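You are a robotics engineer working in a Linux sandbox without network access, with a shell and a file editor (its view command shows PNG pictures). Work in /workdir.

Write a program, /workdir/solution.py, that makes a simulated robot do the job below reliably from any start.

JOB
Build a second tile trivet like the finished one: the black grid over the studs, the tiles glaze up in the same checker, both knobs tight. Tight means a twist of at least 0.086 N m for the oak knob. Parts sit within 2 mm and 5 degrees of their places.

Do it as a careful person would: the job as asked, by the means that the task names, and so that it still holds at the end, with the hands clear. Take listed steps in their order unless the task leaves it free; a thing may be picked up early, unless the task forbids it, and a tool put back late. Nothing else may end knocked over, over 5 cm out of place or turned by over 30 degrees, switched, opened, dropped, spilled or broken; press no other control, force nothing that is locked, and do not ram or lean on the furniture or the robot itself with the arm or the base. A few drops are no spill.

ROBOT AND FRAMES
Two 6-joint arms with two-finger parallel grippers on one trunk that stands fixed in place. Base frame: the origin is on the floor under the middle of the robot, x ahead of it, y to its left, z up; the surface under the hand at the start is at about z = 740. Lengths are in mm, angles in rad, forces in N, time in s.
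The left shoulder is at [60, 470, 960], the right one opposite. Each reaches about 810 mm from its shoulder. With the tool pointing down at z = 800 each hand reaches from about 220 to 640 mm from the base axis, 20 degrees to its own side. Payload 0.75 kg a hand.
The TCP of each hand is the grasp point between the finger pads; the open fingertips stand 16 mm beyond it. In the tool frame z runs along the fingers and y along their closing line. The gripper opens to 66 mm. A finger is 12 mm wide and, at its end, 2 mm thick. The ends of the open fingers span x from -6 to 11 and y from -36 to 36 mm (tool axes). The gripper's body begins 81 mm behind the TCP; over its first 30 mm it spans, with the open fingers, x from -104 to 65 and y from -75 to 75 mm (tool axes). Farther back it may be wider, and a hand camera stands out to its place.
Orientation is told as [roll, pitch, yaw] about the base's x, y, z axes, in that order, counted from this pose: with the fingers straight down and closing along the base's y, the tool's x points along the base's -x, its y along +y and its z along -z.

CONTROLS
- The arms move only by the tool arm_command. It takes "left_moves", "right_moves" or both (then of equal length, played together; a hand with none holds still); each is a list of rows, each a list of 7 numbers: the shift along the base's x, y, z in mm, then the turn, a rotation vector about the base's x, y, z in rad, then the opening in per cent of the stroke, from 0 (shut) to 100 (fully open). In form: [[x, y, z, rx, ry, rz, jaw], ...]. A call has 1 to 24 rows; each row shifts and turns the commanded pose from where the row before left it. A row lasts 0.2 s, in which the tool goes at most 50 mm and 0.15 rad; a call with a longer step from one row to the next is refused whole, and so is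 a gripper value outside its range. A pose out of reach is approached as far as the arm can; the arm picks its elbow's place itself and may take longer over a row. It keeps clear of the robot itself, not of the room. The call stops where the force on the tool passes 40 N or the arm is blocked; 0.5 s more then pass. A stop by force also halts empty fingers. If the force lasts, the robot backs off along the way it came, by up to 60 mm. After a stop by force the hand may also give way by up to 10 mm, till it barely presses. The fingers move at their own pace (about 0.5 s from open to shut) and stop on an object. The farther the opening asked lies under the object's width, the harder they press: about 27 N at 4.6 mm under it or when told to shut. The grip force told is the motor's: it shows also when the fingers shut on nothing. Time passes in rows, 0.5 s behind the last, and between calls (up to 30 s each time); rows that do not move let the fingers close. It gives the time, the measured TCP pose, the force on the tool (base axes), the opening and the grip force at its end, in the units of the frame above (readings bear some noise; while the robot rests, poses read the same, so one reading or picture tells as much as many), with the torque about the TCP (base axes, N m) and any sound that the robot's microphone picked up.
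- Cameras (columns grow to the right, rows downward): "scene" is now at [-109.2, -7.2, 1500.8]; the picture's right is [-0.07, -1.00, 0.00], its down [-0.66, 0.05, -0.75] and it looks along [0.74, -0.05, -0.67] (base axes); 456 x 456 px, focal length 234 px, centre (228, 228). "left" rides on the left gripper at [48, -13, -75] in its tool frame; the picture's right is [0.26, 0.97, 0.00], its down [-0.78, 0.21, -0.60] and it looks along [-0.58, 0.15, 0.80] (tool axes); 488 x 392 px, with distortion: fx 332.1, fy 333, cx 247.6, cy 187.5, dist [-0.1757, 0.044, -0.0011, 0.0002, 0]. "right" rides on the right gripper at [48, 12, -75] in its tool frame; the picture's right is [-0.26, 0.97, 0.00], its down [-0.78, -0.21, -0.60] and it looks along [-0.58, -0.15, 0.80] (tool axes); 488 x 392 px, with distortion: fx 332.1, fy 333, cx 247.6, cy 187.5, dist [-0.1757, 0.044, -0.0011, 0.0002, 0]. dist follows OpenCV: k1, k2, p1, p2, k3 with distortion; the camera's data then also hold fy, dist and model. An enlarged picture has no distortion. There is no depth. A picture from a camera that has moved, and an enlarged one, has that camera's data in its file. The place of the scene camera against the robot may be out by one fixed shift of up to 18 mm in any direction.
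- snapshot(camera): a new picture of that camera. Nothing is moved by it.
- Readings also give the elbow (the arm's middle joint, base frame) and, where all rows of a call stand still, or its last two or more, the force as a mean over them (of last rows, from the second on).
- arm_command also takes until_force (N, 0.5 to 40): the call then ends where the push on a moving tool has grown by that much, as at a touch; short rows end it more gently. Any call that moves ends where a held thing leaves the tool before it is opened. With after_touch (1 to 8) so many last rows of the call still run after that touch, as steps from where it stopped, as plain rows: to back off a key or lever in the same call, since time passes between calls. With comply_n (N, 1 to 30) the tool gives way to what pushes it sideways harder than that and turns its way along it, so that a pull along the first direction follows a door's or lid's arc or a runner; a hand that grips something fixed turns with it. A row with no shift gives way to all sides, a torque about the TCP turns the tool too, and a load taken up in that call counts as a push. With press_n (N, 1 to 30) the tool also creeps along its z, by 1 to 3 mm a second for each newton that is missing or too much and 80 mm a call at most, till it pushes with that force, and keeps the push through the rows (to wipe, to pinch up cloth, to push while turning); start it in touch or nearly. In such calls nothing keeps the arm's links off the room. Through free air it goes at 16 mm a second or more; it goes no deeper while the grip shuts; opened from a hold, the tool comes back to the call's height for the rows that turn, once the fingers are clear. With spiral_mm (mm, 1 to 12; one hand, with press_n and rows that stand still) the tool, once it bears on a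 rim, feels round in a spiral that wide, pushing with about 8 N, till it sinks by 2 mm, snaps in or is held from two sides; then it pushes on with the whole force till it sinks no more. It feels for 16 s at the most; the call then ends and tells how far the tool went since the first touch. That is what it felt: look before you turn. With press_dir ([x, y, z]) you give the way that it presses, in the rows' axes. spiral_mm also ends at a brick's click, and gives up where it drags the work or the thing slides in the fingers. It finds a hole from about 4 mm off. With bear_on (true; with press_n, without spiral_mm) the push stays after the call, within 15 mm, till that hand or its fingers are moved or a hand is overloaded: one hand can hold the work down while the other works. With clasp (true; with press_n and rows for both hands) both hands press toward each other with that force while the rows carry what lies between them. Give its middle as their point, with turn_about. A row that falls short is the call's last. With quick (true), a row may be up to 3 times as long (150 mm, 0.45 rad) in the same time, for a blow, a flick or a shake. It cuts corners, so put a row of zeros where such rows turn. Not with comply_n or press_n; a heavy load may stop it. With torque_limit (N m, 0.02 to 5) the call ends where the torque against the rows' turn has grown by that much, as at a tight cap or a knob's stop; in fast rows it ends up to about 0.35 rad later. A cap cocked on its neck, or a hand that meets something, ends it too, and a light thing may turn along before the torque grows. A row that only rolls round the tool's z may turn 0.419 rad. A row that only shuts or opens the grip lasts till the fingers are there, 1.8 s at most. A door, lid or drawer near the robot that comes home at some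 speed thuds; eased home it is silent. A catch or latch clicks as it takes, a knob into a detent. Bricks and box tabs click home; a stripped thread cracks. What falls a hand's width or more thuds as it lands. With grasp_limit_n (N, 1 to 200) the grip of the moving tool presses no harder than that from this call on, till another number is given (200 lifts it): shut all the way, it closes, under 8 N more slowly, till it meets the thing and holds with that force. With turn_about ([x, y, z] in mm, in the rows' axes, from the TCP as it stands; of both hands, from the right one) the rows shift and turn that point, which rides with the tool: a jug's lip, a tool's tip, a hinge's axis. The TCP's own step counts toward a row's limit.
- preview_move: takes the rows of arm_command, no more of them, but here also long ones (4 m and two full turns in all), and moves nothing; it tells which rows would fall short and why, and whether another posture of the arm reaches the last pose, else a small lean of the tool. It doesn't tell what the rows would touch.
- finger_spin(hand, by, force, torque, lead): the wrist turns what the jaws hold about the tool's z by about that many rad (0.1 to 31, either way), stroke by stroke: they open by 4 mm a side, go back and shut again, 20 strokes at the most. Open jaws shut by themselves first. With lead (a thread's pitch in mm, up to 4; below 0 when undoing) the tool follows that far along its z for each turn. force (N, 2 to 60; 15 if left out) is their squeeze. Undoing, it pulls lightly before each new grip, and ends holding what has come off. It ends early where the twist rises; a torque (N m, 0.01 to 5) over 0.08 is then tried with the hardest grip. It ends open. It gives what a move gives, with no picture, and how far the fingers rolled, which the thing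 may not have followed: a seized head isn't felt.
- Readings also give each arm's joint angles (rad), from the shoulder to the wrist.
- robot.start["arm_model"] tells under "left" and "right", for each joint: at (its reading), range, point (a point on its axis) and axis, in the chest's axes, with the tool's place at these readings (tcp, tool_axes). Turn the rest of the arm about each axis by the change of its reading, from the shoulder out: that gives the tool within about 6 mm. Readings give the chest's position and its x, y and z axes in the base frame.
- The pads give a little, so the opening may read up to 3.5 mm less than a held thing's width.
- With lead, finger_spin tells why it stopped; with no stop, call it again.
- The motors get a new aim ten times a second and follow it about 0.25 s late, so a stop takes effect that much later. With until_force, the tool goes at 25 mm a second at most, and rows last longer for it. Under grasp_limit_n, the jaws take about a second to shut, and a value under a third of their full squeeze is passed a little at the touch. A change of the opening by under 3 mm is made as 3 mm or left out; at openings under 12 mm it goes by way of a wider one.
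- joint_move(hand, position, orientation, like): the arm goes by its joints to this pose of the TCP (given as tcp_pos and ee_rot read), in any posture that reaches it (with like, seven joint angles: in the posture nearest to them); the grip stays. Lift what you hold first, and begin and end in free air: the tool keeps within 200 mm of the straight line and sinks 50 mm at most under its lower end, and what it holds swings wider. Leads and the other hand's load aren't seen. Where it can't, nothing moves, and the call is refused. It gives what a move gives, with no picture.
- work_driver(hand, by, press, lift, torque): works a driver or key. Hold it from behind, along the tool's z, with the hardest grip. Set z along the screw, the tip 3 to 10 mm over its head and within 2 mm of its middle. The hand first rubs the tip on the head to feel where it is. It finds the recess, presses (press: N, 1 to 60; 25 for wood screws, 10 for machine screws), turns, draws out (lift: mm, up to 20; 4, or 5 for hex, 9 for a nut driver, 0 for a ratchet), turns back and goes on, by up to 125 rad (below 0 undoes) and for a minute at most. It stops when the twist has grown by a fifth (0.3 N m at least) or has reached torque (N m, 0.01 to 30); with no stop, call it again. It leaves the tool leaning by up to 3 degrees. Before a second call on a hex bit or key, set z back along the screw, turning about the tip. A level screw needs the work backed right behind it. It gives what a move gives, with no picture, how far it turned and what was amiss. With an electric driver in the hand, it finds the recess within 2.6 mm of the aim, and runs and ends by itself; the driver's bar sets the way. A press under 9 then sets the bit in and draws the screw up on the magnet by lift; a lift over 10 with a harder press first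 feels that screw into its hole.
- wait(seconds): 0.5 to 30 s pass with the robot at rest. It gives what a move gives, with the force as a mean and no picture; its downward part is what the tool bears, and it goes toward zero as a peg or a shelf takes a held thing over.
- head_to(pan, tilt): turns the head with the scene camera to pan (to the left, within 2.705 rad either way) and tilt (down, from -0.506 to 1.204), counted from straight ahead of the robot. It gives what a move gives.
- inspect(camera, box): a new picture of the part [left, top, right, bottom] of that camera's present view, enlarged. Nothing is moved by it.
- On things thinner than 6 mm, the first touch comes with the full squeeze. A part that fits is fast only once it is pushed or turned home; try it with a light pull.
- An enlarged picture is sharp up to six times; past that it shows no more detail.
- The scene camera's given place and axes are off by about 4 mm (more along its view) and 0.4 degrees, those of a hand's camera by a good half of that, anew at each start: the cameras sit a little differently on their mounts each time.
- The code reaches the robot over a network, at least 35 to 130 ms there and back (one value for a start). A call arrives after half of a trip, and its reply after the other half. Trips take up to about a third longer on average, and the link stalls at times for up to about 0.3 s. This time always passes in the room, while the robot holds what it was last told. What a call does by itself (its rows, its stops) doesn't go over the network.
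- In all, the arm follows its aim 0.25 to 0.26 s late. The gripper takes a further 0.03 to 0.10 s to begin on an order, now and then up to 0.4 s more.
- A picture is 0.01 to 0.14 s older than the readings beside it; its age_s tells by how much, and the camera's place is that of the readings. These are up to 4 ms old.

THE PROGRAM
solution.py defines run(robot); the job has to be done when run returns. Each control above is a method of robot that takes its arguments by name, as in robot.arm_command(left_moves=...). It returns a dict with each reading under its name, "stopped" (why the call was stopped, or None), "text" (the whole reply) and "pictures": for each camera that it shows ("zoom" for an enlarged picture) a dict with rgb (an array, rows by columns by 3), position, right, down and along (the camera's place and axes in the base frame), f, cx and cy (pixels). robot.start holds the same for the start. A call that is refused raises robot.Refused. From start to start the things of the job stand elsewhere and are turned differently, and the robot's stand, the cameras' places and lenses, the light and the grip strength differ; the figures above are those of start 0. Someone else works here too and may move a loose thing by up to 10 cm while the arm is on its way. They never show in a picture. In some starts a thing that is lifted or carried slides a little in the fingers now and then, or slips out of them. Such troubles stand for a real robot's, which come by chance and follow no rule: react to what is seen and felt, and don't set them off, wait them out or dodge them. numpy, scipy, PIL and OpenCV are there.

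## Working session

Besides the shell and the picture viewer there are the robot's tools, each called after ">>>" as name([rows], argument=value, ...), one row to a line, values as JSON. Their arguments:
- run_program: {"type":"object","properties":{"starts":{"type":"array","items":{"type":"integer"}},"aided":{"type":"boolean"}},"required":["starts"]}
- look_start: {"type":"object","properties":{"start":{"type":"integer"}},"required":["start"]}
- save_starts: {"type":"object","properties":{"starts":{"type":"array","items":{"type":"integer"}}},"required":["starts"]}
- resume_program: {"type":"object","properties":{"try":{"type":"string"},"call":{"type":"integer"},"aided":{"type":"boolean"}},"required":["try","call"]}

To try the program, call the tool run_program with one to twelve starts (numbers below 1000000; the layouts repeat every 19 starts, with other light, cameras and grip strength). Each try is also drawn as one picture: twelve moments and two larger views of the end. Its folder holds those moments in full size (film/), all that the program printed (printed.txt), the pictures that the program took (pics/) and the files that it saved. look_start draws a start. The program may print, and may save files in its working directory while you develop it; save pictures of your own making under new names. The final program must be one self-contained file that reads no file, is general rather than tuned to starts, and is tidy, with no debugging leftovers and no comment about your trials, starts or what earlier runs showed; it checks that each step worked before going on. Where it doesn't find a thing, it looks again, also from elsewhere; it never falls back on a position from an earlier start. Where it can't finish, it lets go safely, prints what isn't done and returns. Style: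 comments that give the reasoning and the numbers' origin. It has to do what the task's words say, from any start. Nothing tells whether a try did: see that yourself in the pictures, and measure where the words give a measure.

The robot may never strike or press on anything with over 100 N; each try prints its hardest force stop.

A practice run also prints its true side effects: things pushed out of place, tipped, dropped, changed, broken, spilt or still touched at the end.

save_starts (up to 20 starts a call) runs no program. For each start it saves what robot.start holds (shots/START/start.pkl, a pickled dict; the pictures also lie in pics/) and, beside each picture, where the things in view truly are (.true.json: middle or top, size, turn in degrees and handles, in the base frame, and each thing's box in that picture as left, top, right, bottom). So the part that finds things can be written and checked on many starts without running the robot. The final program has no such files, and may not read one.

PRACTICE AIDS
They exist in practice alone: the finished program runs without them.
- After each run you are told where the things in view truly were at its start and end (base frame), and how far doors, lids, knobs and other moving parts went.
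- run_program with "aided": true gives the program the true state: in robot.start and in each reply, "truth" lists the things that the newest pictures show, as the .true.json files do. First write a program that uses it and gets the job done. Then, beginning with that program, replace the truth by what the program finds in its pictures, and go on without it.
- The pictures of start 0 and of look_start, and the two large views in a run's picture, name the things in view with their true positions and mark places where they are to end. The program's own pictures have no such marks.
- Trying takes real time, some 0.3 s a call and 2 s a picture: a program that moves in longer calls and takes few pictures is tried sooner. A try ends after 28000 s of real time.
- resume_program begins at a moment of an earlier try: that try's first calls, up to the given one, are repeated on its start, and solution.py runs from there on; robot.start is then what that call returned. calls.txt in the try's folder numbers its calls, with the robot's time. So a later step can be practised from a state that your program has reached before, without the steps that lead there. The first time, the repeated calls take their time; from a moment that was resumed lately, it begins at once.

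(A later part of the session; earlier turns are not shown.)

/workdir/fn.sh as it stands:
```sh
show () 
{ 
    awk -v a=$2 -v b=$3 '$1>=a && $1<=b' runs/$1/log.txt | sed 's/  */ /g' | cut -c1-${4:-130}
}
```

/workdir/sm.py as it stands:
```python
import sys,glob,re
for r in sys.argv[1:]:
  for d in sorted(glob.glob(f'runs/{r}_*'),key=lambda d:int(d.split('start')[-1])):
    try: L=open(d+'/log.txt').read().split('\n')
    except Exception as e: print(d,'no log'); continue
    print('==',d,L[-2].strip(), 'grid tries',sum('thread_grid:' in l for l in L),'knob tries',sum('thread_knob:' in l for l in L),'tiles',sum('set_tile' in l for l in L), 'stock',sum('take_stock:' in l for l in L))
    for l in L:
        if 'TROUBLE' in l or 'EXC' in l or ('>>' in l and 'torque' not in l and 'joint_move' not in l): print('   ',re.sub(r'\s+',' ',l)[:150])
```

>>> run_program(starts=[23,24,25,26,29,30,31,32,33,34,35,36])

```text
start 23: the program ran to its end; ended at 1354 s after 649 calls; force stops 0; side effects: none; picture: runs/036_start23/film.png
truly, at the start (base frame, mm): bare oak plinth middle [473.0, -17.0, 758.0], turned -38.0 degrees; black tile grid middle [433.0, -329.0, 764.0], turned -90.0 degrees; green tile middle [389.0, 334.0, 756.0], turned -92.0 degrees; cream tile middle [381.0, 186.0, 756.0], turned -169.0 degrees; green tile middle [393.0, 260.0, 756.0], turned -85.0 degrees; cream tile middle [470.0, 189.0, 756.0], turned -84.0 degrees; green tile middle [463.0, 337.0, 756.0], turned -89.0 degrees; cream tile middle [466.0, 263.0, 756.0], turned -91.0 degrees; green tile middle [540.0, 266.0, 756.0], turned -88.0 degrees; cream tile middle [544.0, 192.0, 756.0], turned -90.0 degrees; green tile middle [537.0, 340.0, 756.0], turned -86.0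 degrees; oak knob middle [360.0, -461.0, 765.0], turned -90.0 degrees; oak knob middle [316.0, -521.0, 756.0], turned 115.0 degrees; tile board middle [466.0, 263.0, 744.0], turned -88.0 degrees; grid board middle [433.0, -329.0, 750.0], turned -90.0 degrees
truly, at the end (base frame, mm): bare oak plinth middle [357.0, -13.0, 758.0], turned -90.0 degrees; black tile grid middle [357.0, -13.0, 762.0], turned 90.0 degrees; green tile middle [357.0, -13.0, 766.0], turned 89.0 degrees; cream tile middle [357.0, 43.0, 766.0], turned 180.0 degrees; green tile middle [413.0, 43.0, 766.0], turned 180.0 degrees; cream tile middle [301.0, -13.0, 766.0], turned -90.0 degrees; green tile middle [301.0, 43.0, 766.0], turned 90.0 degrees; cream tile middle [413.0, -14.0, 766.0], turned -90.0 degrees; green tile middle [412.0, -70.0, 766.0], turned -90.0 degrees; cream tile middle [356.0, -69.0, 766.0], turned -90.0 degrees; green tile middle [300.0, -69.0, 766.0], turned -90.0 degrees; oak knob middle [356.0, -120.0, 781.0], turned -64.0 degrees; oak knob middle [357.0, 94.0, 781.0], turned -97.0 degrees; grid board middle [433.0, -329.0, 750.0], turned -90.0 degrees; tile board middle [467.0, 263.0, 744.0], turned -88.0 degrees
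 649  1343 cpu 174

start 24: the program ran to its end; ended at 1336 s after 607 calls; force stops 0; side effects: none; picture: runs/036_start24/film.png
truly, at the start (base frame, mm): bare oak plinth middle [428.0, 23.0, 758.0], turned 162.0 degrees; black tile grid middle [418.0, -280.0, 764.0], turned -90.0 degrees; green tile middle [341.0, 372.0, 756.0], turned -30.0 degrees; cream tile middle [337.0, 222.0, 755.0], turned -130.0 degrees; green tile middle [372.0, 292.0, 756.0], turned -83.0 degrees; cream tile middle [451.0, 224.0, 756.0], turned -82.0 degrees; green tile middle [440.0, 371.0, 756.0], turned -87.0 degrees; cream tile middle [445.0, 298.0, 756.0], turned -89.0 degrees; green tile middle [519.0, 303.0, 756.0], turned -86.0 degrees; cream tile middle [569.0, 240.0, 753.0], turned -84.0 degrees; green tile middle [514.0, 377.0, 756.0], turned -84.0 degrees; oak knob middle [296.0, -363.0, 756.0], turned -77.0 degrees; oak knob middle [495.0, -450.0, 756.0], turned 55.0 degrees; grid board middle [418.0, -280.0, 750.0], turned -90.0 degrees; tile board middle [445.0, 298.0, 744.0], turned -86.0 degrees
truly, at the end (base frame, mm): bare oak plinth middle [347.0, 3.0, 758.0], turned 92.0 degrees; black tile grid middle [347.0, 2.0, 762.0], turned 91.0 degrees; green tile middle [293.0, -55.0, 766.0], turned 1.0 degrees; cream tile middle [291.0, 1.0, 766.0], turned 91.0 degrees; green tile middle [402.0, 60.0, 766.0], turned -178.0 degrees; cream tile middle [346.0, 58.0, 766.0], turned -88.0 degrees; green tile middle [290.0, 57.0, 766.0], turned 92.0 degrees; cream tile middle [404.0, 3.0, 766.0], turned -89.0 degrees; green tile middle [405.0, -53.0, 766.0], turned -89.0 degrees; cream tile middle [349.0, -54.0, 766.0], turned -179.0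 degrees; green tile middle [348.0, 2.0, 766.0], turned -88.0 degrees; oak knob middle [344.0, 110.0, 781.0], turned 108.0 degrees; oak knob middle [350.0, -104.0, 781.0], turned 57.0 degrees; grid board middle [418.0, -280.0, 750.0], turned -90.0 degrees; tile board middle [445.0, 298.0, 744.0], turned -86.0 degrees
 607  1328 cpu 174

start 25: the program ran to its end; ended at 550 s after 280 calls; force stops 0; side effects: trivet green4 broken; trivet grid is still touched; picture: runs/036_start25/film.png
truly, at the start (base frame, mm): bare oak plinth middle [427.0, 39.0, 758.0], turned 147.0 degrees; black tile grid middle [416.0, -273.0, 764.0], turned -94.0 degrees; green tile middle [376.0, 379.0, 756.0], turned -94.0 degrees; cream tile middle [376.0, 231.0, 756.0], turned -89.0 degrees; green tile middle [376.0, 305.0, 756.0], turned -87.0 degrees; cream tile middle [450.0, 231.0, 756.0], turned -86.0 degrees; green tile middle [450.0, 379.0, 756.0], turned -91.0 degrees; cream tile middle [450.0, 305.0, 756.0], turned -93.0 degrees; green tile middle [524.0, 305.0, 756.0], turned -90.0 degrees; cream tile middle [574.0, 242.0, 753.0], turned -21.0 degrees; green tile middle [524.0, 379.0, 756.0], turned -88.0 degrees; oak knob middle [296.0, -434.0, 756.0], turned -91.0 degrees; oak knob middle [400.0, -465.0, 756.0], turned 80.0 degrees; grid board middle [416.0, -273.0, 750.0], turned -94.0 degrees; tile board middle [450.0, 305.0, 744.0], turned -90.0 degrees
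truly, at the end (base frame, mm): bare oak plinth middle [355.0, -5.0, 758.0], turned 87.0 degrees; black tile grid middle [356.0, 400.0, 763.0], turned 2.0 degrees; green tile middle [378.0, 379.0, 756.0], turned -94.0 degrees; cream tile middle [302.0, 3.0, 766.0], turned -96.0 degrees; green tile middle [412.0, 52.0, 766.0], turned 88.0 degrees; cream tile middle [450.0, 231.0, 756.0], turned -86.0 degrees; green tile middle [310.0, 58.0, 766.0], turned -96.0 degrees; cream tile middle [361.0, 53.0, 766.0], turned 86.0 degrees; green tile middle [-8807.0, 12153.0, -59999.0], turned -162.0 degrees; cream tile middle [574.0, 242.0, 753.0], turned -21.0 degrees; green tile middle [356.0, -2.0, 766.0], turned -94.0 degrees; oak knob middle [296.0, -434.0, 756.0], turned -91.0 degrees; oak knob middle [401.0, -480.0, 756.0], turned 69.0 degrees; tile board middle [450.0, 305.0, 744.0], turned -90.0 degrees; blue t-shirt middle [647.0, 605.0, 784.0], its own corners (two of the hem, then the upper outer ends) [[759.0, 608.0, 743.0], [645.0, 605.0, 741.0], [747.0, 676.0, 741.0], [723.0, 545.0, 741.0]], the middle of its top edge [524.0, 636.0, 743.0], 12% lying open; grid board middle [420.0, -321.0, 750.0], turned -88.0 degrees
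Starting over from a new look: a tile does not lie flat in its pocket
Starting over from a new look: the plinth or the grid is not where it was
Starting over from a new look: the plinth or the grid is not to be seen
Starting over from a new look: the plinth or the grid is not to be seen
Starting over from a new look: the plinth or the grid is not to be seen
 280   550 EXC d()
    ~~~~~~~~~~~~~^^
  File "solution.py", line 2038, in g
    try: r = f(s, *a, **k)
      
 280   550 cpu 180

start 26: the program ran to its end; ended at 1298 s after 590 calls; force stops 0; side effects: none; picture: runs/036_start26/film.png
truly, at the start (base frame, mm): bare oak plinth middle [457.0, 83.0, 758.0], turned -173.0 degrees; black tile grid middle [396.0, -237.0, 764.0], turned -87.0 degrees; green tile middle [338.0, 423.0, 756.0], turned 169.0 degrees; cream tile middle [328.0, 275.0, 753.0], turned -13.0 degrees; green tile middle [360.0, 343.0, 756.0], turned 1.0 degrees; cream tile middle [447.0, 284.0, 756.0], turned -84.0 degrees; green tile middle [443.0, 432.0, 756.0], turned -89.0 degrees; cream tile middle [435.0, 352.0, 756.0], turned 51.0 degrees; green tile middle [519.0, 360.0, 756.0], turned -88.0 degrees; cream tile middle [544.0, 298.0, 756.0], turned 22.0 degrees; green tile middle [517.0, 434.0, 756.0], turned -86.0 degrees; oak knob middle [329.0, -372.0, 765.0], turned -87.0 degrees; oak knob middle [459.0, -403.0, 756.0], turned 90.0 degrees; tile board middle [445.0, 358.0, 744.0], turned -88.0 degrees; grid board middle [396.0, -237.0, 750.0], turned -87.0 degrees
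truly, at the end (base frame, mm): bare oak plinth middle [348.0, 47.0, 758.0], turned 91.0 degrees; black tile grid middle [349.0, 47.0, 762.0], turned 91.0 degrees; green tile middle [406.0, -9.0, 766.0], turned -179.0 degrees; cream tile middle [350.0, -10.0, 766.0], turned 92.0 degrees; green tile middle [294.0, -11.0, 766.0], turned -89.0 degrees; cream tile middle [347.0, 102.0, 766.0], turned -89.0 degrees; green tile middle [349.0, 46.0, 766.0], turned -179.0 degrees; cream tile middle [292.0, 45.0, 766.0], turned 1.0 degrees; green tile middle [404.0, 104.0, 766.0], turned 1.0 degrees; cream tile middle [405.0, 47.0, 766.0], turned -89.0 degrees; green tile middle [291.0, 101.0, 766.0], turned -179.0 degrees; oak knob middle [345.0, 154.0, 781.0], turned 70.0 degrees; oak knob middle [350.0, -60.0, 781.0], turned 152.0 degrees; tile board middle [445.0, 358.0, 744.0], turned -88.0 degrees; grid board middle [396.0, -237.0, 750.0], turned -87.0 degrees
 590  1282 cpu 180

start 29: the simulator could not run this start; take another

start 30: the program ran to its end; ended at 1189 s after 593 calls; force stops 0; side effects: none; picture: runs/036_start30/film.png
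truly, at the start (base frame, mm): bare oak plinth middle [450.0, 77.0, 758.0], turned -93.0 degrees; black tile grid middle [408.0, -225.0, 764.0], turned -95.0 degrees; green tile middle [399.0, 441.0, 756.0], turned -100.0 degrees; cream tile middle [384.0, 294.0, 756.0], turned -95.0 degrees; green tile middle [391.0, 368.0, 756.0], turned -93.0 degrees; cream tile middle [458.0, 287.0, 756.0], turned -92.0 degrees; green tile middle [472.0, 434.0, 756.0], turned -97.0 degrees; cream tile middle [465.0, 360.0, 756.0], turned -99.0 degrees; green tile middle [539.0, 353.0, 756.0], turned -96.0 degrees; cream tile middle [531.0, 279.0, 756.0], turned -98.0 degrees; green tile middle [546.0, 427.0, 756.0], turned -94.0 degrees; oak knob middle [324.0, -351.0, 765.0], turned -95.0 degrees; oak knob middle [473.0, -412.0, 756.0], turned 170.0 degrees; grid board middle [408.0, -225.0, 750.0], turned -95.0 degrees; tile board middle [465.0, 360.0, 744.0], turned -96.0 degrees
truly, at the end (base frame, mm): bare oak plinth middle [351.0, 67.0, 758.0], turned -90.0 degrees; black tile grid middle [351.0, 66.0, 762.0], turned 90.0 degrees; green tile middle [407.0, 10.0, 766.0], turned -90.0 degrees; cream tile middle [407.0, 66.0, 766.0], turned -180.0 degrees; green tile middle [295.0, 11.0, 766.0], turned 180.0 degrees; cream tile middle [351.0, 122.0, 766.0], turned 0.0 degrees; green tile middle [295.0, 122.0, 766.0], turned 180.0 degrees; cream tile middle [295.0, 67.0, 766.0], turned 90.0 degrees; green tile middle [350.0, 66.0, 766.0], turned -90.0 degrees; cream tile middle [351.0, 10.0, 766.0], turned -90.0 degrees; green tile middle [407.0, 122.0, 766.0], turned -90.0 degrees; oak knob middle [351.0, 174.0, 781.0], turned 59.0 degrees; oak knob middle [350.0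, -40.0, 781.0], turned -113.0 degrees; tile board middle [465.0, 360.0, 744.0], turned -96.0 degrees; grid board middle [408.0, -226.0, 750.0], turned -95.0 degrees
 593  1182 cpu 139

start 31: the program ran to its end; ended at 1486 s after 689 calls; force stops 0; side effects: none; picture: runs/036_start31/film.png
truly, at the start (base frame, mm): bare oak plinth middle [488.0, 83.0, 758.0], turned -13.0 degrees; black tile grid middle [446.0, -226.0, 764.0], turned -94.0 degrees; green tile middle [428.0, 437.0, 756.0], turned -99.0 degrees; cream tile middle [415.0, 290.0, 756.0], turned -94.0 degrees; green tile middle [422.0, 363.0, 756.0], turned -92.0 degrees; cream tile middle [489.0, 283.0, 756.0], turned -91.0 degrees; green tile middle [502.0, 431.0, 756.0], turned -96.0 degrees; cream tile middle [496.0, 357.0, 756.0], turned -98.0 degrees; green tile middle [569.0, 350.0, 756.0], turned -95.0 degrees; cream tile middle [563.0, 277.0, 756.0], turned -97.0 degrees; green tile middle [576.0, 424.0, 756.0], turned -93.0 degrees; oak knob middle [363.0, -352.0, 765.0], turned -94.0 degrees; oak knob middle [407.0, -424.0, 756.0], turned 93.0 degrees; tile board middle [496.0, 357.0, 744.0], turned -95.0 degrees; grid board middle [446.0, -226.0, 750.0], turned -94.0 degrees
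truly, at the end (base frame, mm): bare oak plinth middle [397.0, 76.0, 758.0], turned -87.0 degrees; black tile grid middle [397.0, 75.0, 762.0], turned 93.0 degrees; green tile middle [450.0, 134.0, 766.0], turned 3.0 degrees; cream tile middle [394.0, 131.0, 766.0], turned -87.0 degrees; green tile middle [397.0, 75.0, 766.0], turned -86.0 degrees; cream tile middle [453.0, 78.0, 766.0], turned 93.0 degrees; green tile middle [338.0, 129.0, 766.0], turned -177.0 degrees; cream tile middle [341.0, 73.0, 766.0], turned -177.0 degrees; green tile middle [455.0, 22.0, 766.0], turned -87.0 degrees; cream tile middle [400.0, 19.0, 766.0], turned -87.0 degrees; green tile middle [343.0, 17.0, 766.0], turned -87.0 degrees; oak knob middle [391.0, 183.0, 781.0], turned 0.0 degrees; oak knob middle [402.0, -31.0, 781.0], turned -140.0 degrees; tile board middle [496.0, 357.0, 744.0], turned -95.0 degrees; grid board middle [446.0, -226.0, 750.0], turned -94.0 degrees
Starting over from a new look: a part is not where it was
Starting over from a new look: the left arm stopped: stopped in row 1 (left hand): the held thing left the tool; the commanded pose is now the measured one
 689  1472 cpu 251

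start 32: the program did not end by itself; ended at 291 s after 152 calls; force stops 0; side effects: trivet cream3 is still touched; picture: runs/036_start32/film.png
truly, at the start (base frame, mm): bare oak plinth middle [437.0, 59.0, 758.0], turned 166.0 degrees; black tile grid middle [415.0, -240.0, 764.0], turned -90.0 degrees; green tile middle [376.0, 429.0, 756.0], turned -94.0 degrees; cream tile middle [376.0, 281.0, 756.0], turned -89.0 degrees; green tile middle [376.0, 355.0, 756.0], turned -87.0 degrees; cream tile middle [450.0, 281.0, 756.0], turned -86.0 degrees; green tile middle [450.0, 429.0, 756.0], turned -91.0 degrees; cream tile middle [450.0, 355.0, 756.0], turned -93.0 degrees; green tile middle [524.0, 355.0, 756.0], turned -90.0 degrees; cream tile middle [524.0, 281.0, 756.0], turned -92.0 degrees; green tile middle [524.0, 429.0, 756.0], turned -88.0 degrees; oak knob middle [342.0, -372.0, 765.0], turned -90.0 degrees; oak knob middle [359.0, -420.0, 756.0], turned 82.0 degrees; tile board middle [450.0, 355.0, 744.0], turned -90.0 degrees; grid board middle [415.0, -240.0, 750.0], turned -90.0 degrees
truly, at the end (base frame, mm): bare oak plinth middle [350.0, 42.0, 758.0], turned 92.0 degrees; black tile grid middle [351.0, 41.0, 762.0], turned 92.0 degrees; green tile middle [376.0, 429.0, 756.0], turned -94.0 degrees; cream tile middle [376.0, 281.0, 756.0], turned -89.0 degrees; green tile middle [376.0, 355.0, 756.0], turned -87.0 degrees; cream tile middle [349.0, 97.0, 766.0], turned -178.0 degrees; green tile middle [292.0, 94.0, 766.0], turned -178.0 degrees; cream tile middle [291.0, 42.0, 782.0], turned 92.0 degrees; oak knob middle [342.0, -372.0, 765.0], turned -90.0 degrees; oak knob middle [359.0, -420.0,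 756.0], turned 82.0 degrees; grid board middle [415.0, -240.0, 750.0], turned -90.0 degrees; tile board middle [450.0, 355.0, 744.0], turned -90.0 degrees
Starting over from a new look: a part is not where it was

start 33: the program ran to its end; ended at 588 s after 283 calls; force stops 0; side effects: trivet grid is still touched; trivet green5 is still touched; picture: runs/036_start33/film.png
truly, at the start (base frame, mm): bare oak plinth middle [438.0, 15.0, 758.0], turned 11.0 degrees; black tile grid middle [415.0, -290.0, 764.0], turned -90.0 degrees; green tile middle [384.0, 395.0, 756.0], turned -103.0 degrees; cream tile middle [362.0, 249.0, 756.0], turned -98.0 degrees; green tile middle [373.0, 322.0, 756.0], turned -96.0 degrees; cream tile middle [435.0, 238.0, 756.0], turned -95.0 degrees; green tile middle [457.0, 384.0, 756.0], turned -100.0 degrees; cream tile middle [446.0, 311.0, 756.0], turned -102.0 degrees; green tile middle [519.0, 300.0, 756.0], turned -99.0 degrees; cream tile middle [554.0, 228.0, 754.0], turned 141.0 degrees; green tile middle [530.0, 373.0, 756.0], turned -97.0 degrees; oak knob middle [298.0, -409.0, 756.0], turned 89.0 degrees; oak knob middle [441.0, -461.0, 756.0], turned -152.0 degrees; grid board middle [415.0, -290.0, 750.0], turned -90.0 degrees; tile board middle [446.0, 311.0, 744.0], turned -99.0 degrees
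truly, at the end (base frame, mm): bare oak plinth middle [352.0, -5.0, 758.0], turned 88.0 degrees; black tile grid middle [348.0, -4.0, 778.0], turned 87.0 degrees; green tile middle [289.0, -59.0, 766.0], turned -94.0 degrees; cream tile middle [301.0, -3.0, 766.0], turned 178.0 degrees; green tile middle [410.0, 49.0, 766.0], turned 88.0 degrees; cream tile middle [435.0, 238.0, 756.0], turned -95.0 degrees; green tile middle [300.0, 47.0, 766.0], turned 93.0 degrees; cream tile middle [354.0, 50.0, 766.0], turned 178.0 degrees; green tile middle [519.0, 300.0, 756.0], turned -99.0 degrees; cream tile middle [554.0, 228.0, 754.0], turned 141.0 degrees; green tile middle [353.0, -8.0, 766.0], turned -90.0 degrees; oak knob middle [298.0, -409.0, 756.0], turned 89.0 degrees; oak knob middle [447.0, -502.0, 756.0], turned -153.0 degrees; grid board middle [419.0, -345.0, 750.0], turned -86.0 degrees; tile board middle [446.0, 311.0, 744.0], turned -99.0 degrees; finished tile trivet middle [749.0, 42.0, 769.0], turned -76.0 degrees
Starting over from a new look: the plinth or the grid is not where it was
 283   588 EXC d()
    ~~~~~~~~~~~~~^^
  File "solution.py", line 2038, in g
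    try: r = f(s, *a, **k)
      
 283   588 cpu 157

start 34: the program ran to its end; ended at 1568 s after 691 calls; force stops 0; side effects: none; picture: runs/036_start34/film.png
truly, at the start (base frame, mm): bare oak plinth middle [472.0, 25.0, 758.0], turned 0.0 degrees; black tile grid middle [483.0, -294.0, 764.0], turned -102.0 degrees; green tile middle [426.0, 329.0, 756.0], turned -94.0 degrees; cream tile middle [426.0, 181.0, 756.0], turned -89.0 degrees; green tile middle [426.0, 255.0, 756.0], turned -87.0 degrees; cream tile middle [500.0, 181.0, 756.0], turned -86.0 degrees; green tile middle [500.0, 329.0, 756.0], turned -91.0 degrees; cream tile middle [500.0, 255.0, 756.0], turned -93.0 degrees; green tile middle [574.0, 255.0, 756.0], turned -90.0 degrees; cream tile middle [574.0, 181.0, 756.0], turned -92.0 degrees; green tile middle [589.0, 325.0, 756.0], turned 38.0 degrees; oak knob middle [369.0, -524.0, 756.0], turned 155.0 degrees; oak knob middle [526.0, -439.0, 765.0], turned -102.0 degrees; tile board middle [500.0, 255.0, 744.0], turned -90.0 degrees; grid board middle [483.0, -294.0, 750.0], turned -102.0 degrees
truly, at the end (base frame, mm): bare oak plinth middle [412.0, 4.0, 758.0], turned -90.0 degrees; black tile grid middle [412.0, 4.0, 762.0], turned 90.0 degrees; green tile middle [356.0, 60.0, 766.0], turned 90.0 degrees; cream tile middle [412.0, 60.0, 766.0], turned 180.0 degrees; green tile middle [412.0, 4.0, 766.0], turned -90.0 degrees; cream tile middle [468.0, 4.0, 766.0], turned -90.0 degrees; green tile middle [468.0, 60.0, 766.0], turned -90.0 degrees; cream tile middle [356.0, 4.0, 766.0], turned -90.0 degrees; green tile middle [468.0, -52.0, 766.0], turned 0.0 degrees; cream tile middle [412.0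, -52.0, 766.0], turned 180.0 degrees; green tile middle [355.0, -52.0, 766.0], turned 1.0 degrees; oak knob middle [411.0, 111.0, 781.0], turned -80.0 degrees; oak knob middle [412.0, -103.0, 781.0], turned -25.0 degrees; grid board middle [483.0, -295.0, 750.0], turned -102.0 degrees; tile board middle [500.0, 256.0, 744.0], turned -90.0 degrees
 691  1552 cpu 252

start 35: the program ran to its end; ended at 1649 s after 854 calls; force stops 0; side effects: none; picture: runs/036_start35/film.png
truly, at the start (base frame, mm): bare oak plinth middle [437.0, 62.0, 758.0], turned -15.0 degrees; black tile grid middle [419.0, -247.0, 764.0], turned -79.0 degrees; green tile middle [386.0, 420.0, 756.0], turned -95.0 degrees; cream tile middle [357.0, 277.0, 756.0], turned 165.0 degrees; green tile middle [372.0, 353.0, 756.0], turned 22.0 degrees; cream tile middle [457.0, 270.0, 756.0], turned -87.0 degrees; green tile middle [460.0, 418.0, 756.0], turned -92.0 degrees; cream tile middle [458.0, 344.0, 756.0], turned -94.0 degrees; green tile middle [538.0, 349.0, 756.0], turned 130.0 degrees; cream tile middle [531.0, 269.0, 756.0], turned -93.0 degrees; green tile middle [534.0, 417.0, 756.0], turned -89.0 degrees; oak knob middle [373.0, -391.0, 765.0], turned -79.0 degrees; oak knob middle [497.0, -403.0, 756.0], turned -157.0 degrees; grid board middle [419.0, -247.0, 750.0], turned -79.0 degrees; tile board middle [458.0, 344.0, 744.0], turned -91.0 degrees
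truly, at the end (base frame, mm): bare oak plinth middle [356.0, 40.0, 758.0], turned -90.0 degrees; black tile grid middle [356.0, 40.0, 762.0], turned 90.0 degrees; green tile middle [411.0, -16.0, 766.0], turned 0.0 degrees; cream tile middle [356.0, -17.0, 766.0], turned -180.0 degrees; green tile middle [356.0, 40.0, 766.0], turned -90.0 degrees; cream tile middle [356.0, 96.0, 766.0], turned 0.0 degrees; green tile middle [300.0, 96.0, 766.0], turned 180.0 degrees; cream tile middle [300.0, 40.0, 766.0], turned 90.0 degrees; green tile middle [412.0, 96.0, 766.0], turned 90.0 degrees; cream tile middle [412.0, 40.0, 766.0], turned -90.0 degrees; green tile middle [300.0, -16.0, 766.0], turned -90.0 degrees; oak knob middle [356.0, 147.0, 781.0], turned -45.0 degrees; oak knob middle [356.0, -67.0, 781.0], turned -66.0 degrees; tile board middle [458.0, 344.0, 744.0], turned -91.0 degrees; grid board middle [419.0, -247.0, 750.0], turned -79.0 degrees
Starting over from a new look: a tile does not lie flat in its pocket
Starting over from a new look: a knob has come off its stud
 854  1642 cpu 178

start 36: the program ran to its end; ended at 1588 s after 679 calls; force stops 0; side effects: none; picture: runs/036_start36/film.png
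truly, at the start (base frame, mm): bare oak plinth middle [532.0, -66.0, 758.0], turned -86.0 degrees; black tile grid middle [429.0, -387.0, 764.0], turned -92.0 degrees; green tile middle [450.0, 276.0, 756.0], turned -98.0 degrees; cream tile middle [427.0, 132.0, 756.0], turned -30.0 degrees; green tile middle [445.0, 202.0, 756.0], turned -91.0 degrees; cream tile middle [515.0, 123.0, 756.0], turned -90.0 degrees; green tile middle [524.0, 271.0, 756.0], turned -95.0 degrees; cream tile middle [519.0, 197.0, 756.0], turned -97.0 degrees; green tile middle [593.0, 193.0, 756.0], turned -94.0 degrees; cream tile middle [589.0, 119.0, 756.0], turned -96.0 degrees; green tile middle [598.0, 266.0, 756.0], turned -92.0 degrees; oak knob middle [391.0, -572.0, 756.0], turned -144.0 degrees; oak knob middle [454.0, -554.0, 756.0], turned 53.0 degrees; grid board middle [429.0, -387.0, 750.0], turned -92.0 degrees; tile board middle [519.0, 197.0, 744.0], turned -94.0 degrees
truly, at the end (base frame, mm): bare oak plinth middle [406.0, -51.0, 758.0], turned -90.0 degrees; black tile grid middle [406.0, -50.0, 762.0], turned 90.0 degrees; green tile middle [351.0, 5.0, 766.0], turned 0.0 degrees; cream tile middle [406.0, 6.0, 766.0], turned 0.0 degrees; green tile middle [462.0, 6.0, 766.0], turned -90.0 degrees; cream tile middle [463.0, -50.0, 766.0], turned -90.0 degrees; green tile middle [407.0, -51.0, 766.0], turned -90.0 degrees; cream tile middle [351.0, -51.0, 766.0], turned -90.0 degrees; green tile middle [463.0, -107.0, 766.0], turned -90.0 degrees; cream tile middle [407.0, -106.0, 766.0], turned 180.0 degrees; green tile middle [351.0, -106.0, 766.0], turned 180.0 degrees; oak knob middle [406.0, 56.0, 781.0], turned -112.0 degrees; oak knob middle [406.0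, -158.0, 781.0], turned 168.0 degrees; grid board middle [429.0, -387.0, 750.0], turned -92.0 degrees
Starting over from a new look: a tile does not lie flat in its pocket
 679  1565 cpu 275
```

```bash
cd /workdir; . ./fn.sh; ls runs/036_start32; tail -3 runs/036_start32/printed.txt | cut -c1-300; tail -3 runs/036_start32/calls.txt; free -m | head -2; python sm.py 036 | grep -v "torque\|first touch" | cut -c1-150; grep -n "TROUBLE" runs/036_start25/log.txt | head -1
```

```text
calls.txt
d0012.jpg
d0014.jpg
d0016.jpg
d0018.jpg
d0036.jpg
d0039.jpg
d0041.jpg
d0043.jpg
d0045.jpg
d0051.jpg
d0052.jpg
d0054.jpg
d0055.jpg
d0076.jpg
d0078.jpg
d0080.jpg
d0082.jpg
d0087.jpg
d0090.jpg
d0094.jpg
d0097.jpg
d0099.jpg
d0101.jpg
d0108.jpg
d0111.jpg
d0115.jpg
d0118.jpg
d0121.jpg
d0123.jpg
d0133.jpg
d0134.jpg
d0136.jpg
d0138.jpg
d0140.jpg
d0142.jpg
d0144.jpg
film
film.png
pics
printed.txt
solution.py
Starting over from a new look: a part is not where it was
150 288.4 s snapshot
151 289.6 s arm_command
152 291.4 s arm_command
               total        used        free      shared  buff/cache   available
Mem:            3984         362        3315          13         543        3622
== runs/036_start23 649  1343 cpu 174 grid tries 1 knob tries 2 tiles 9 stock 7
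== runs/036_start24 607  1328 cpu 174 grid tries 3 knob tries 2 tiles 9 stock 7
== runs/036_start25 280   550 cpu 180 grid tries 1 knob tries 0 tiles 6 stock 6
     96 179 TROUBLE a tile does not lie flat in its pocket
     219 426 TROUBLE the plinth or the grid is not where it was
     229 431 TROUBLE the plinth or the grid is not to be seen
     237 431 TROUBLE the plinth or the grid is not to be seen
     245 431 TROUBLE the plinth or the grid is not to be seen
     280 550 EXC d()
== runs/036_start26 590  1282 cpu 180 grid tries 1 knob tries 2 tiles 9 stock 6
runs/036_start29 no log
== runs/036_start30 593  1182 cpu 139 grid tries 1 knob tries 2 tiles 9 stock 6
== runs/036_start31 689  1472 cpu 251 grid tries 3 knob tries 3 tiles 11 stock 11
     209 422 TROUBLE a part is not where it was
     297 625 >> arm_command stopped in row 1 (left hand): the held thing left the tool; the commanded pose is now the measured one
     297 625 TROUBLE the left arm stopped: stopped in row 1 (left hand): the held thing left the tool; the commanded pose is now the measured one
runs/036_start32 no log
== runs/036_start33 283   588 cpu 157 grid tries 2 knob tries 0 tiles 6 stock 5
     241 466 TROUBLE the plinth or the grid is not where it was
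     283 588 EXC d()
== runs/036_start34 691  1552 cpu 252 grid tries 2 knob tries 2 tiles 9 stock 8
== runs/036_start35 854  1642 cpu 178 grid tries 3 knob tries 2 tiles 10 stock 11
     371 726 TROUBLE a tile does not lie flat in its pocket
     619 1209 >> arm_command stopped in row 6 (right hand): the held thing left the tool; the commanded pose is now the measured one
     657 1258 TROUBLE a knob has come off its stud
== runs/036_start36 679  1565 cpu 275 grid tries 1 knob tries 2 tiles 9 stock 7
     160 344 TROUBLE a tile does not lie flat in its pocket
80:  96   179   TROUBLE a tile does not lie flat in its pocket
```

```bash
cd /workdir && . ./fn.sh; show 036_start25 165 250 140 | grep -v "check head\|grip:" | cut -c1-140 | tail -75; tail -12 runs/036_start25/log.txt | cut -c1-150
```

```text
 165 321 travel: left miss[-1.8 2.6 -4. ] [0.4 0.5 0.1] F[-8. 8. 2.]
 166 321 see green 0.95 d0.4/0.4 held [ 5.7 -0.4 20. ] yaw-179.8 tilt170.1
 166 321 see grid 1.00 d2.4/0.4 [367.3 17.3 760.1] yaw92.0 tilt0.2
 166 321 slide_in [[ 1. 0.
 169 325 see green 0.92 d0.0/0.1 held [ 5.7 -0.4 20. ] yaw-179.8 tilt170.1
 169 325 see grid 1.00 d1.2/0.2 [367.3 17.4 760.1] yaw92.0 tilt0.2
 170 327 settle: True miss[-0.1 0.2 -0.8] [-0.1 0. 0. ] F[-8. 8. 2.]
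 173 336 see green 0.99 d0.7/0.4 held [ 6.1 -0.5 20.6] yaw-180.0 tilt170.4
 173 336 see grid 0.97 d1.0/0.2 [367.7 16.3 760.1] yaw91.9 tilt0.2
 173 336 slide_in: True [-1.08 -0.02 1.9 ]
 173 336 release at [421.9 73.2 762.1] yaw91.8 tilt0.6
 176 340 see grid 0.98 d1.4/0.2 [367.8 16.6 760.1] yaw92.0 tilt0.2
 176 340 check hand (1, -1) True 0.86 xy1.9 z1.5 t1.5 y-0.0 
 176 340 set_tile (0, 0)
 178 348 travel: left miss[ 0.8 2.8 -3.3] [0.3 0.7 0.2] F[15. -2. -4.]
 179 348 stance green 0.88 off[-14. 4. 2.] [526.4 386.3 747.1] yaw1.5 tilt0.1 
 181 350 see green 0.90 d1.3/0.1 [526.3 385.2 747.3] yaw91.4 tilt0.1
 181 350 grab left green tilt-10 q[0.11 0.63 1.56 0.2 0.94 1.52]
 182 352 settle: True miss[ 1.2 -0.4 2.1] [ 0.1 -0.2 -0. ] F[1. 0. 4.]
 185 362 travel: left miss[-5.2 -0.4 2. ] [ 0.1 -0.3 -0.2] F[-6. 9. 2.]
 186 362 see green 0.95 d0.8/1.2 held [ 5.5 -0.6 24.1] yaw179.4 tilt169.8
 186 362 see grid 0.97 d0.5/0.1 [367.9 16.4 760.1] yaw92.1 tilt0.2
 186 362 slide_in [[ 1. 0. -0
 189 365 see green 0.93 d0.3/0.2 held [ 5.5 -0.6 23.9] yaw179.5 tilt169.7
 189 365 see grid 0.94 d0.5/0.1 [367.8 16.5 760.1] yaw92.0 tilt0.2
 190 367 settle: True miss[1.1 0.1 0.7] [-0.1 0.1 -0. ] F[-7. 11. 3.]
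 193 376 see green 0.85 d0.6/0.2 held [ 4.9 -0.7 24.1] yaw179.6 tilt169.9
 193 376 see grid 0.97 d1.5/0.1 [368. 15.2 760.1] yaw92.0 tilt0.2
 193 376 slide_in: True [-0.07 -0.21 -0.99]
 193 376 release at [368.2 15.2 759.1] yaw92.1 tilt0.1
 196 381 see grid 0.94 d1.3/0.1 [368.3 15.4 760.1] yaw92.1 tilt0.2
 196 381 check hand (0, 0) True 0.89 xy1.6 z1.1 t1.5 y0.3 
 196 381 set_tile (-1, 1)
 198 390 travel: left miss[ 1.4 1.6 -2.5] [ 0.2 0.5 -0.1] F[15. -3. -3.]
 199 390 stance green 0.87 off[-12. 4. 1.] [527.1 311.1 747.2] yaw0.2 tilt0.0 
 201 393 see green 0.95 d0.8/0.3 [527. 310.6 747.2] yaw89.9 tilt0.1
 201 393 grab left green tilt-20 q[0.2 0.66 1.54 0.42 0.92 1.45]
 203 396 settle: True miss[-1.2 -0. -1.5] [-0.2 0.4 -0.1] F[-5. 2. 3.]
 207 407 travel: left miss[-3.8 1.1 2.5] [ 0.3 0. -0. ] F[-5. 10. 2.]
 208 407 see green 0.97 d0.9/0.7 held [ 9.5 0.2 18.1] yaw-179.8 tilt160.5
 208 407 see grid 0.98 d2.3/0.4 [368.1 15. 760.1] yaw92.0 tilt0.2
 208 407 slide_in [[ 1. 0.
 211 410 see green 1.00 d0.1/0.7 held [ 9.6 0.1 17.9] yaw-179.7 tilt160.0
 211 410 see grid 0.92 d0.3/0.0 [368.1 15. 760.1] yaw92.0 tilt0.2
 213 413 settle: True miss[-0.1 1. -1.9] [0. 0.1 0. ] F[ 7. -10. -3.]
 216 422 see green 1.00 d0.1/0.2 held [ 9.5 0.1 17.8] yaw-179.7 tilt160.1
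 216 422 see grid 0.97 d2.6/0.3 [367.9 12.9 760.1] yaw92.4 tilt0.2
 216 422 slide_in: True [-0.65 0.57 3.47]
 216 422 release at [313.7 -46.2 763.5] yaw92.8 tilt0.9
 219 426 see grid 0.40 d0.0/0.0 [367.9 12.9 760.1] yaw92.4 tilt0.2
 219 426 see grid 0.46 d0.0/0.0 [367.9 12.9 760.1] yaw92.4 tilt0.2
 219 426 TROUBLE the plinth or the grid is not where it was
 219 426 take_stock 
 229 431 see grid 0.14 d0.0/0.0 [367.9 12.9 760.1] yaw92.4 tilt0.2
 229 431 see plinth 0.98 d2.5/0.4 [368.3 -46.3 739.9] yaw91.6 tilt0.1
 229 431 TROUBLE the plinth or the grid is not to be seen
 229 431 take_stock 
 237 431 see grid 0.30 d0.0/0.0 [368.1 -46.4 759.9] yaw91.7 tilt0.1
 237 431 see plinth 0.98 d2.5/0.4 [368.3 -46.3 739.9] yaw91.6 tilt0.1
 237 431 TROUBLE the plinth or the grid is not to be seen
 237 431 take_stock 
 245 431 see grid 0.28 d0.0/0.0 [368.1 -46.4 760. ] yaw91.7 tilt0.1
 245 431 see plinth 0.98 d2.4/0.4 [368.4 -46.3 739.9] yaw91.6 tilt0.1
 245 431 TROUBLE the plinth or the grid is not to be seen
 245 431 take_stock 
  File "solution.py", line 1702, in lay_grid
    self.grab(arm, grid, hold)
    ~~~~~~~~~^^^^^^^^^^^^^^^^^
  File "solution.py", line 2038, in g
    try: r = f(s, *a, **k)
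             ~^^^^^^^^^^^^
  File "solution.py", line 1528, in grab
    if abs(arm.width - WIDTHS[body.shape]) > 4:
                       ~~~~~~^^^^^^^^^^^^
KeyError: <<run_path>.Shape object at 0x7f3ba7d0a990>

 280   550 cpu 180
```

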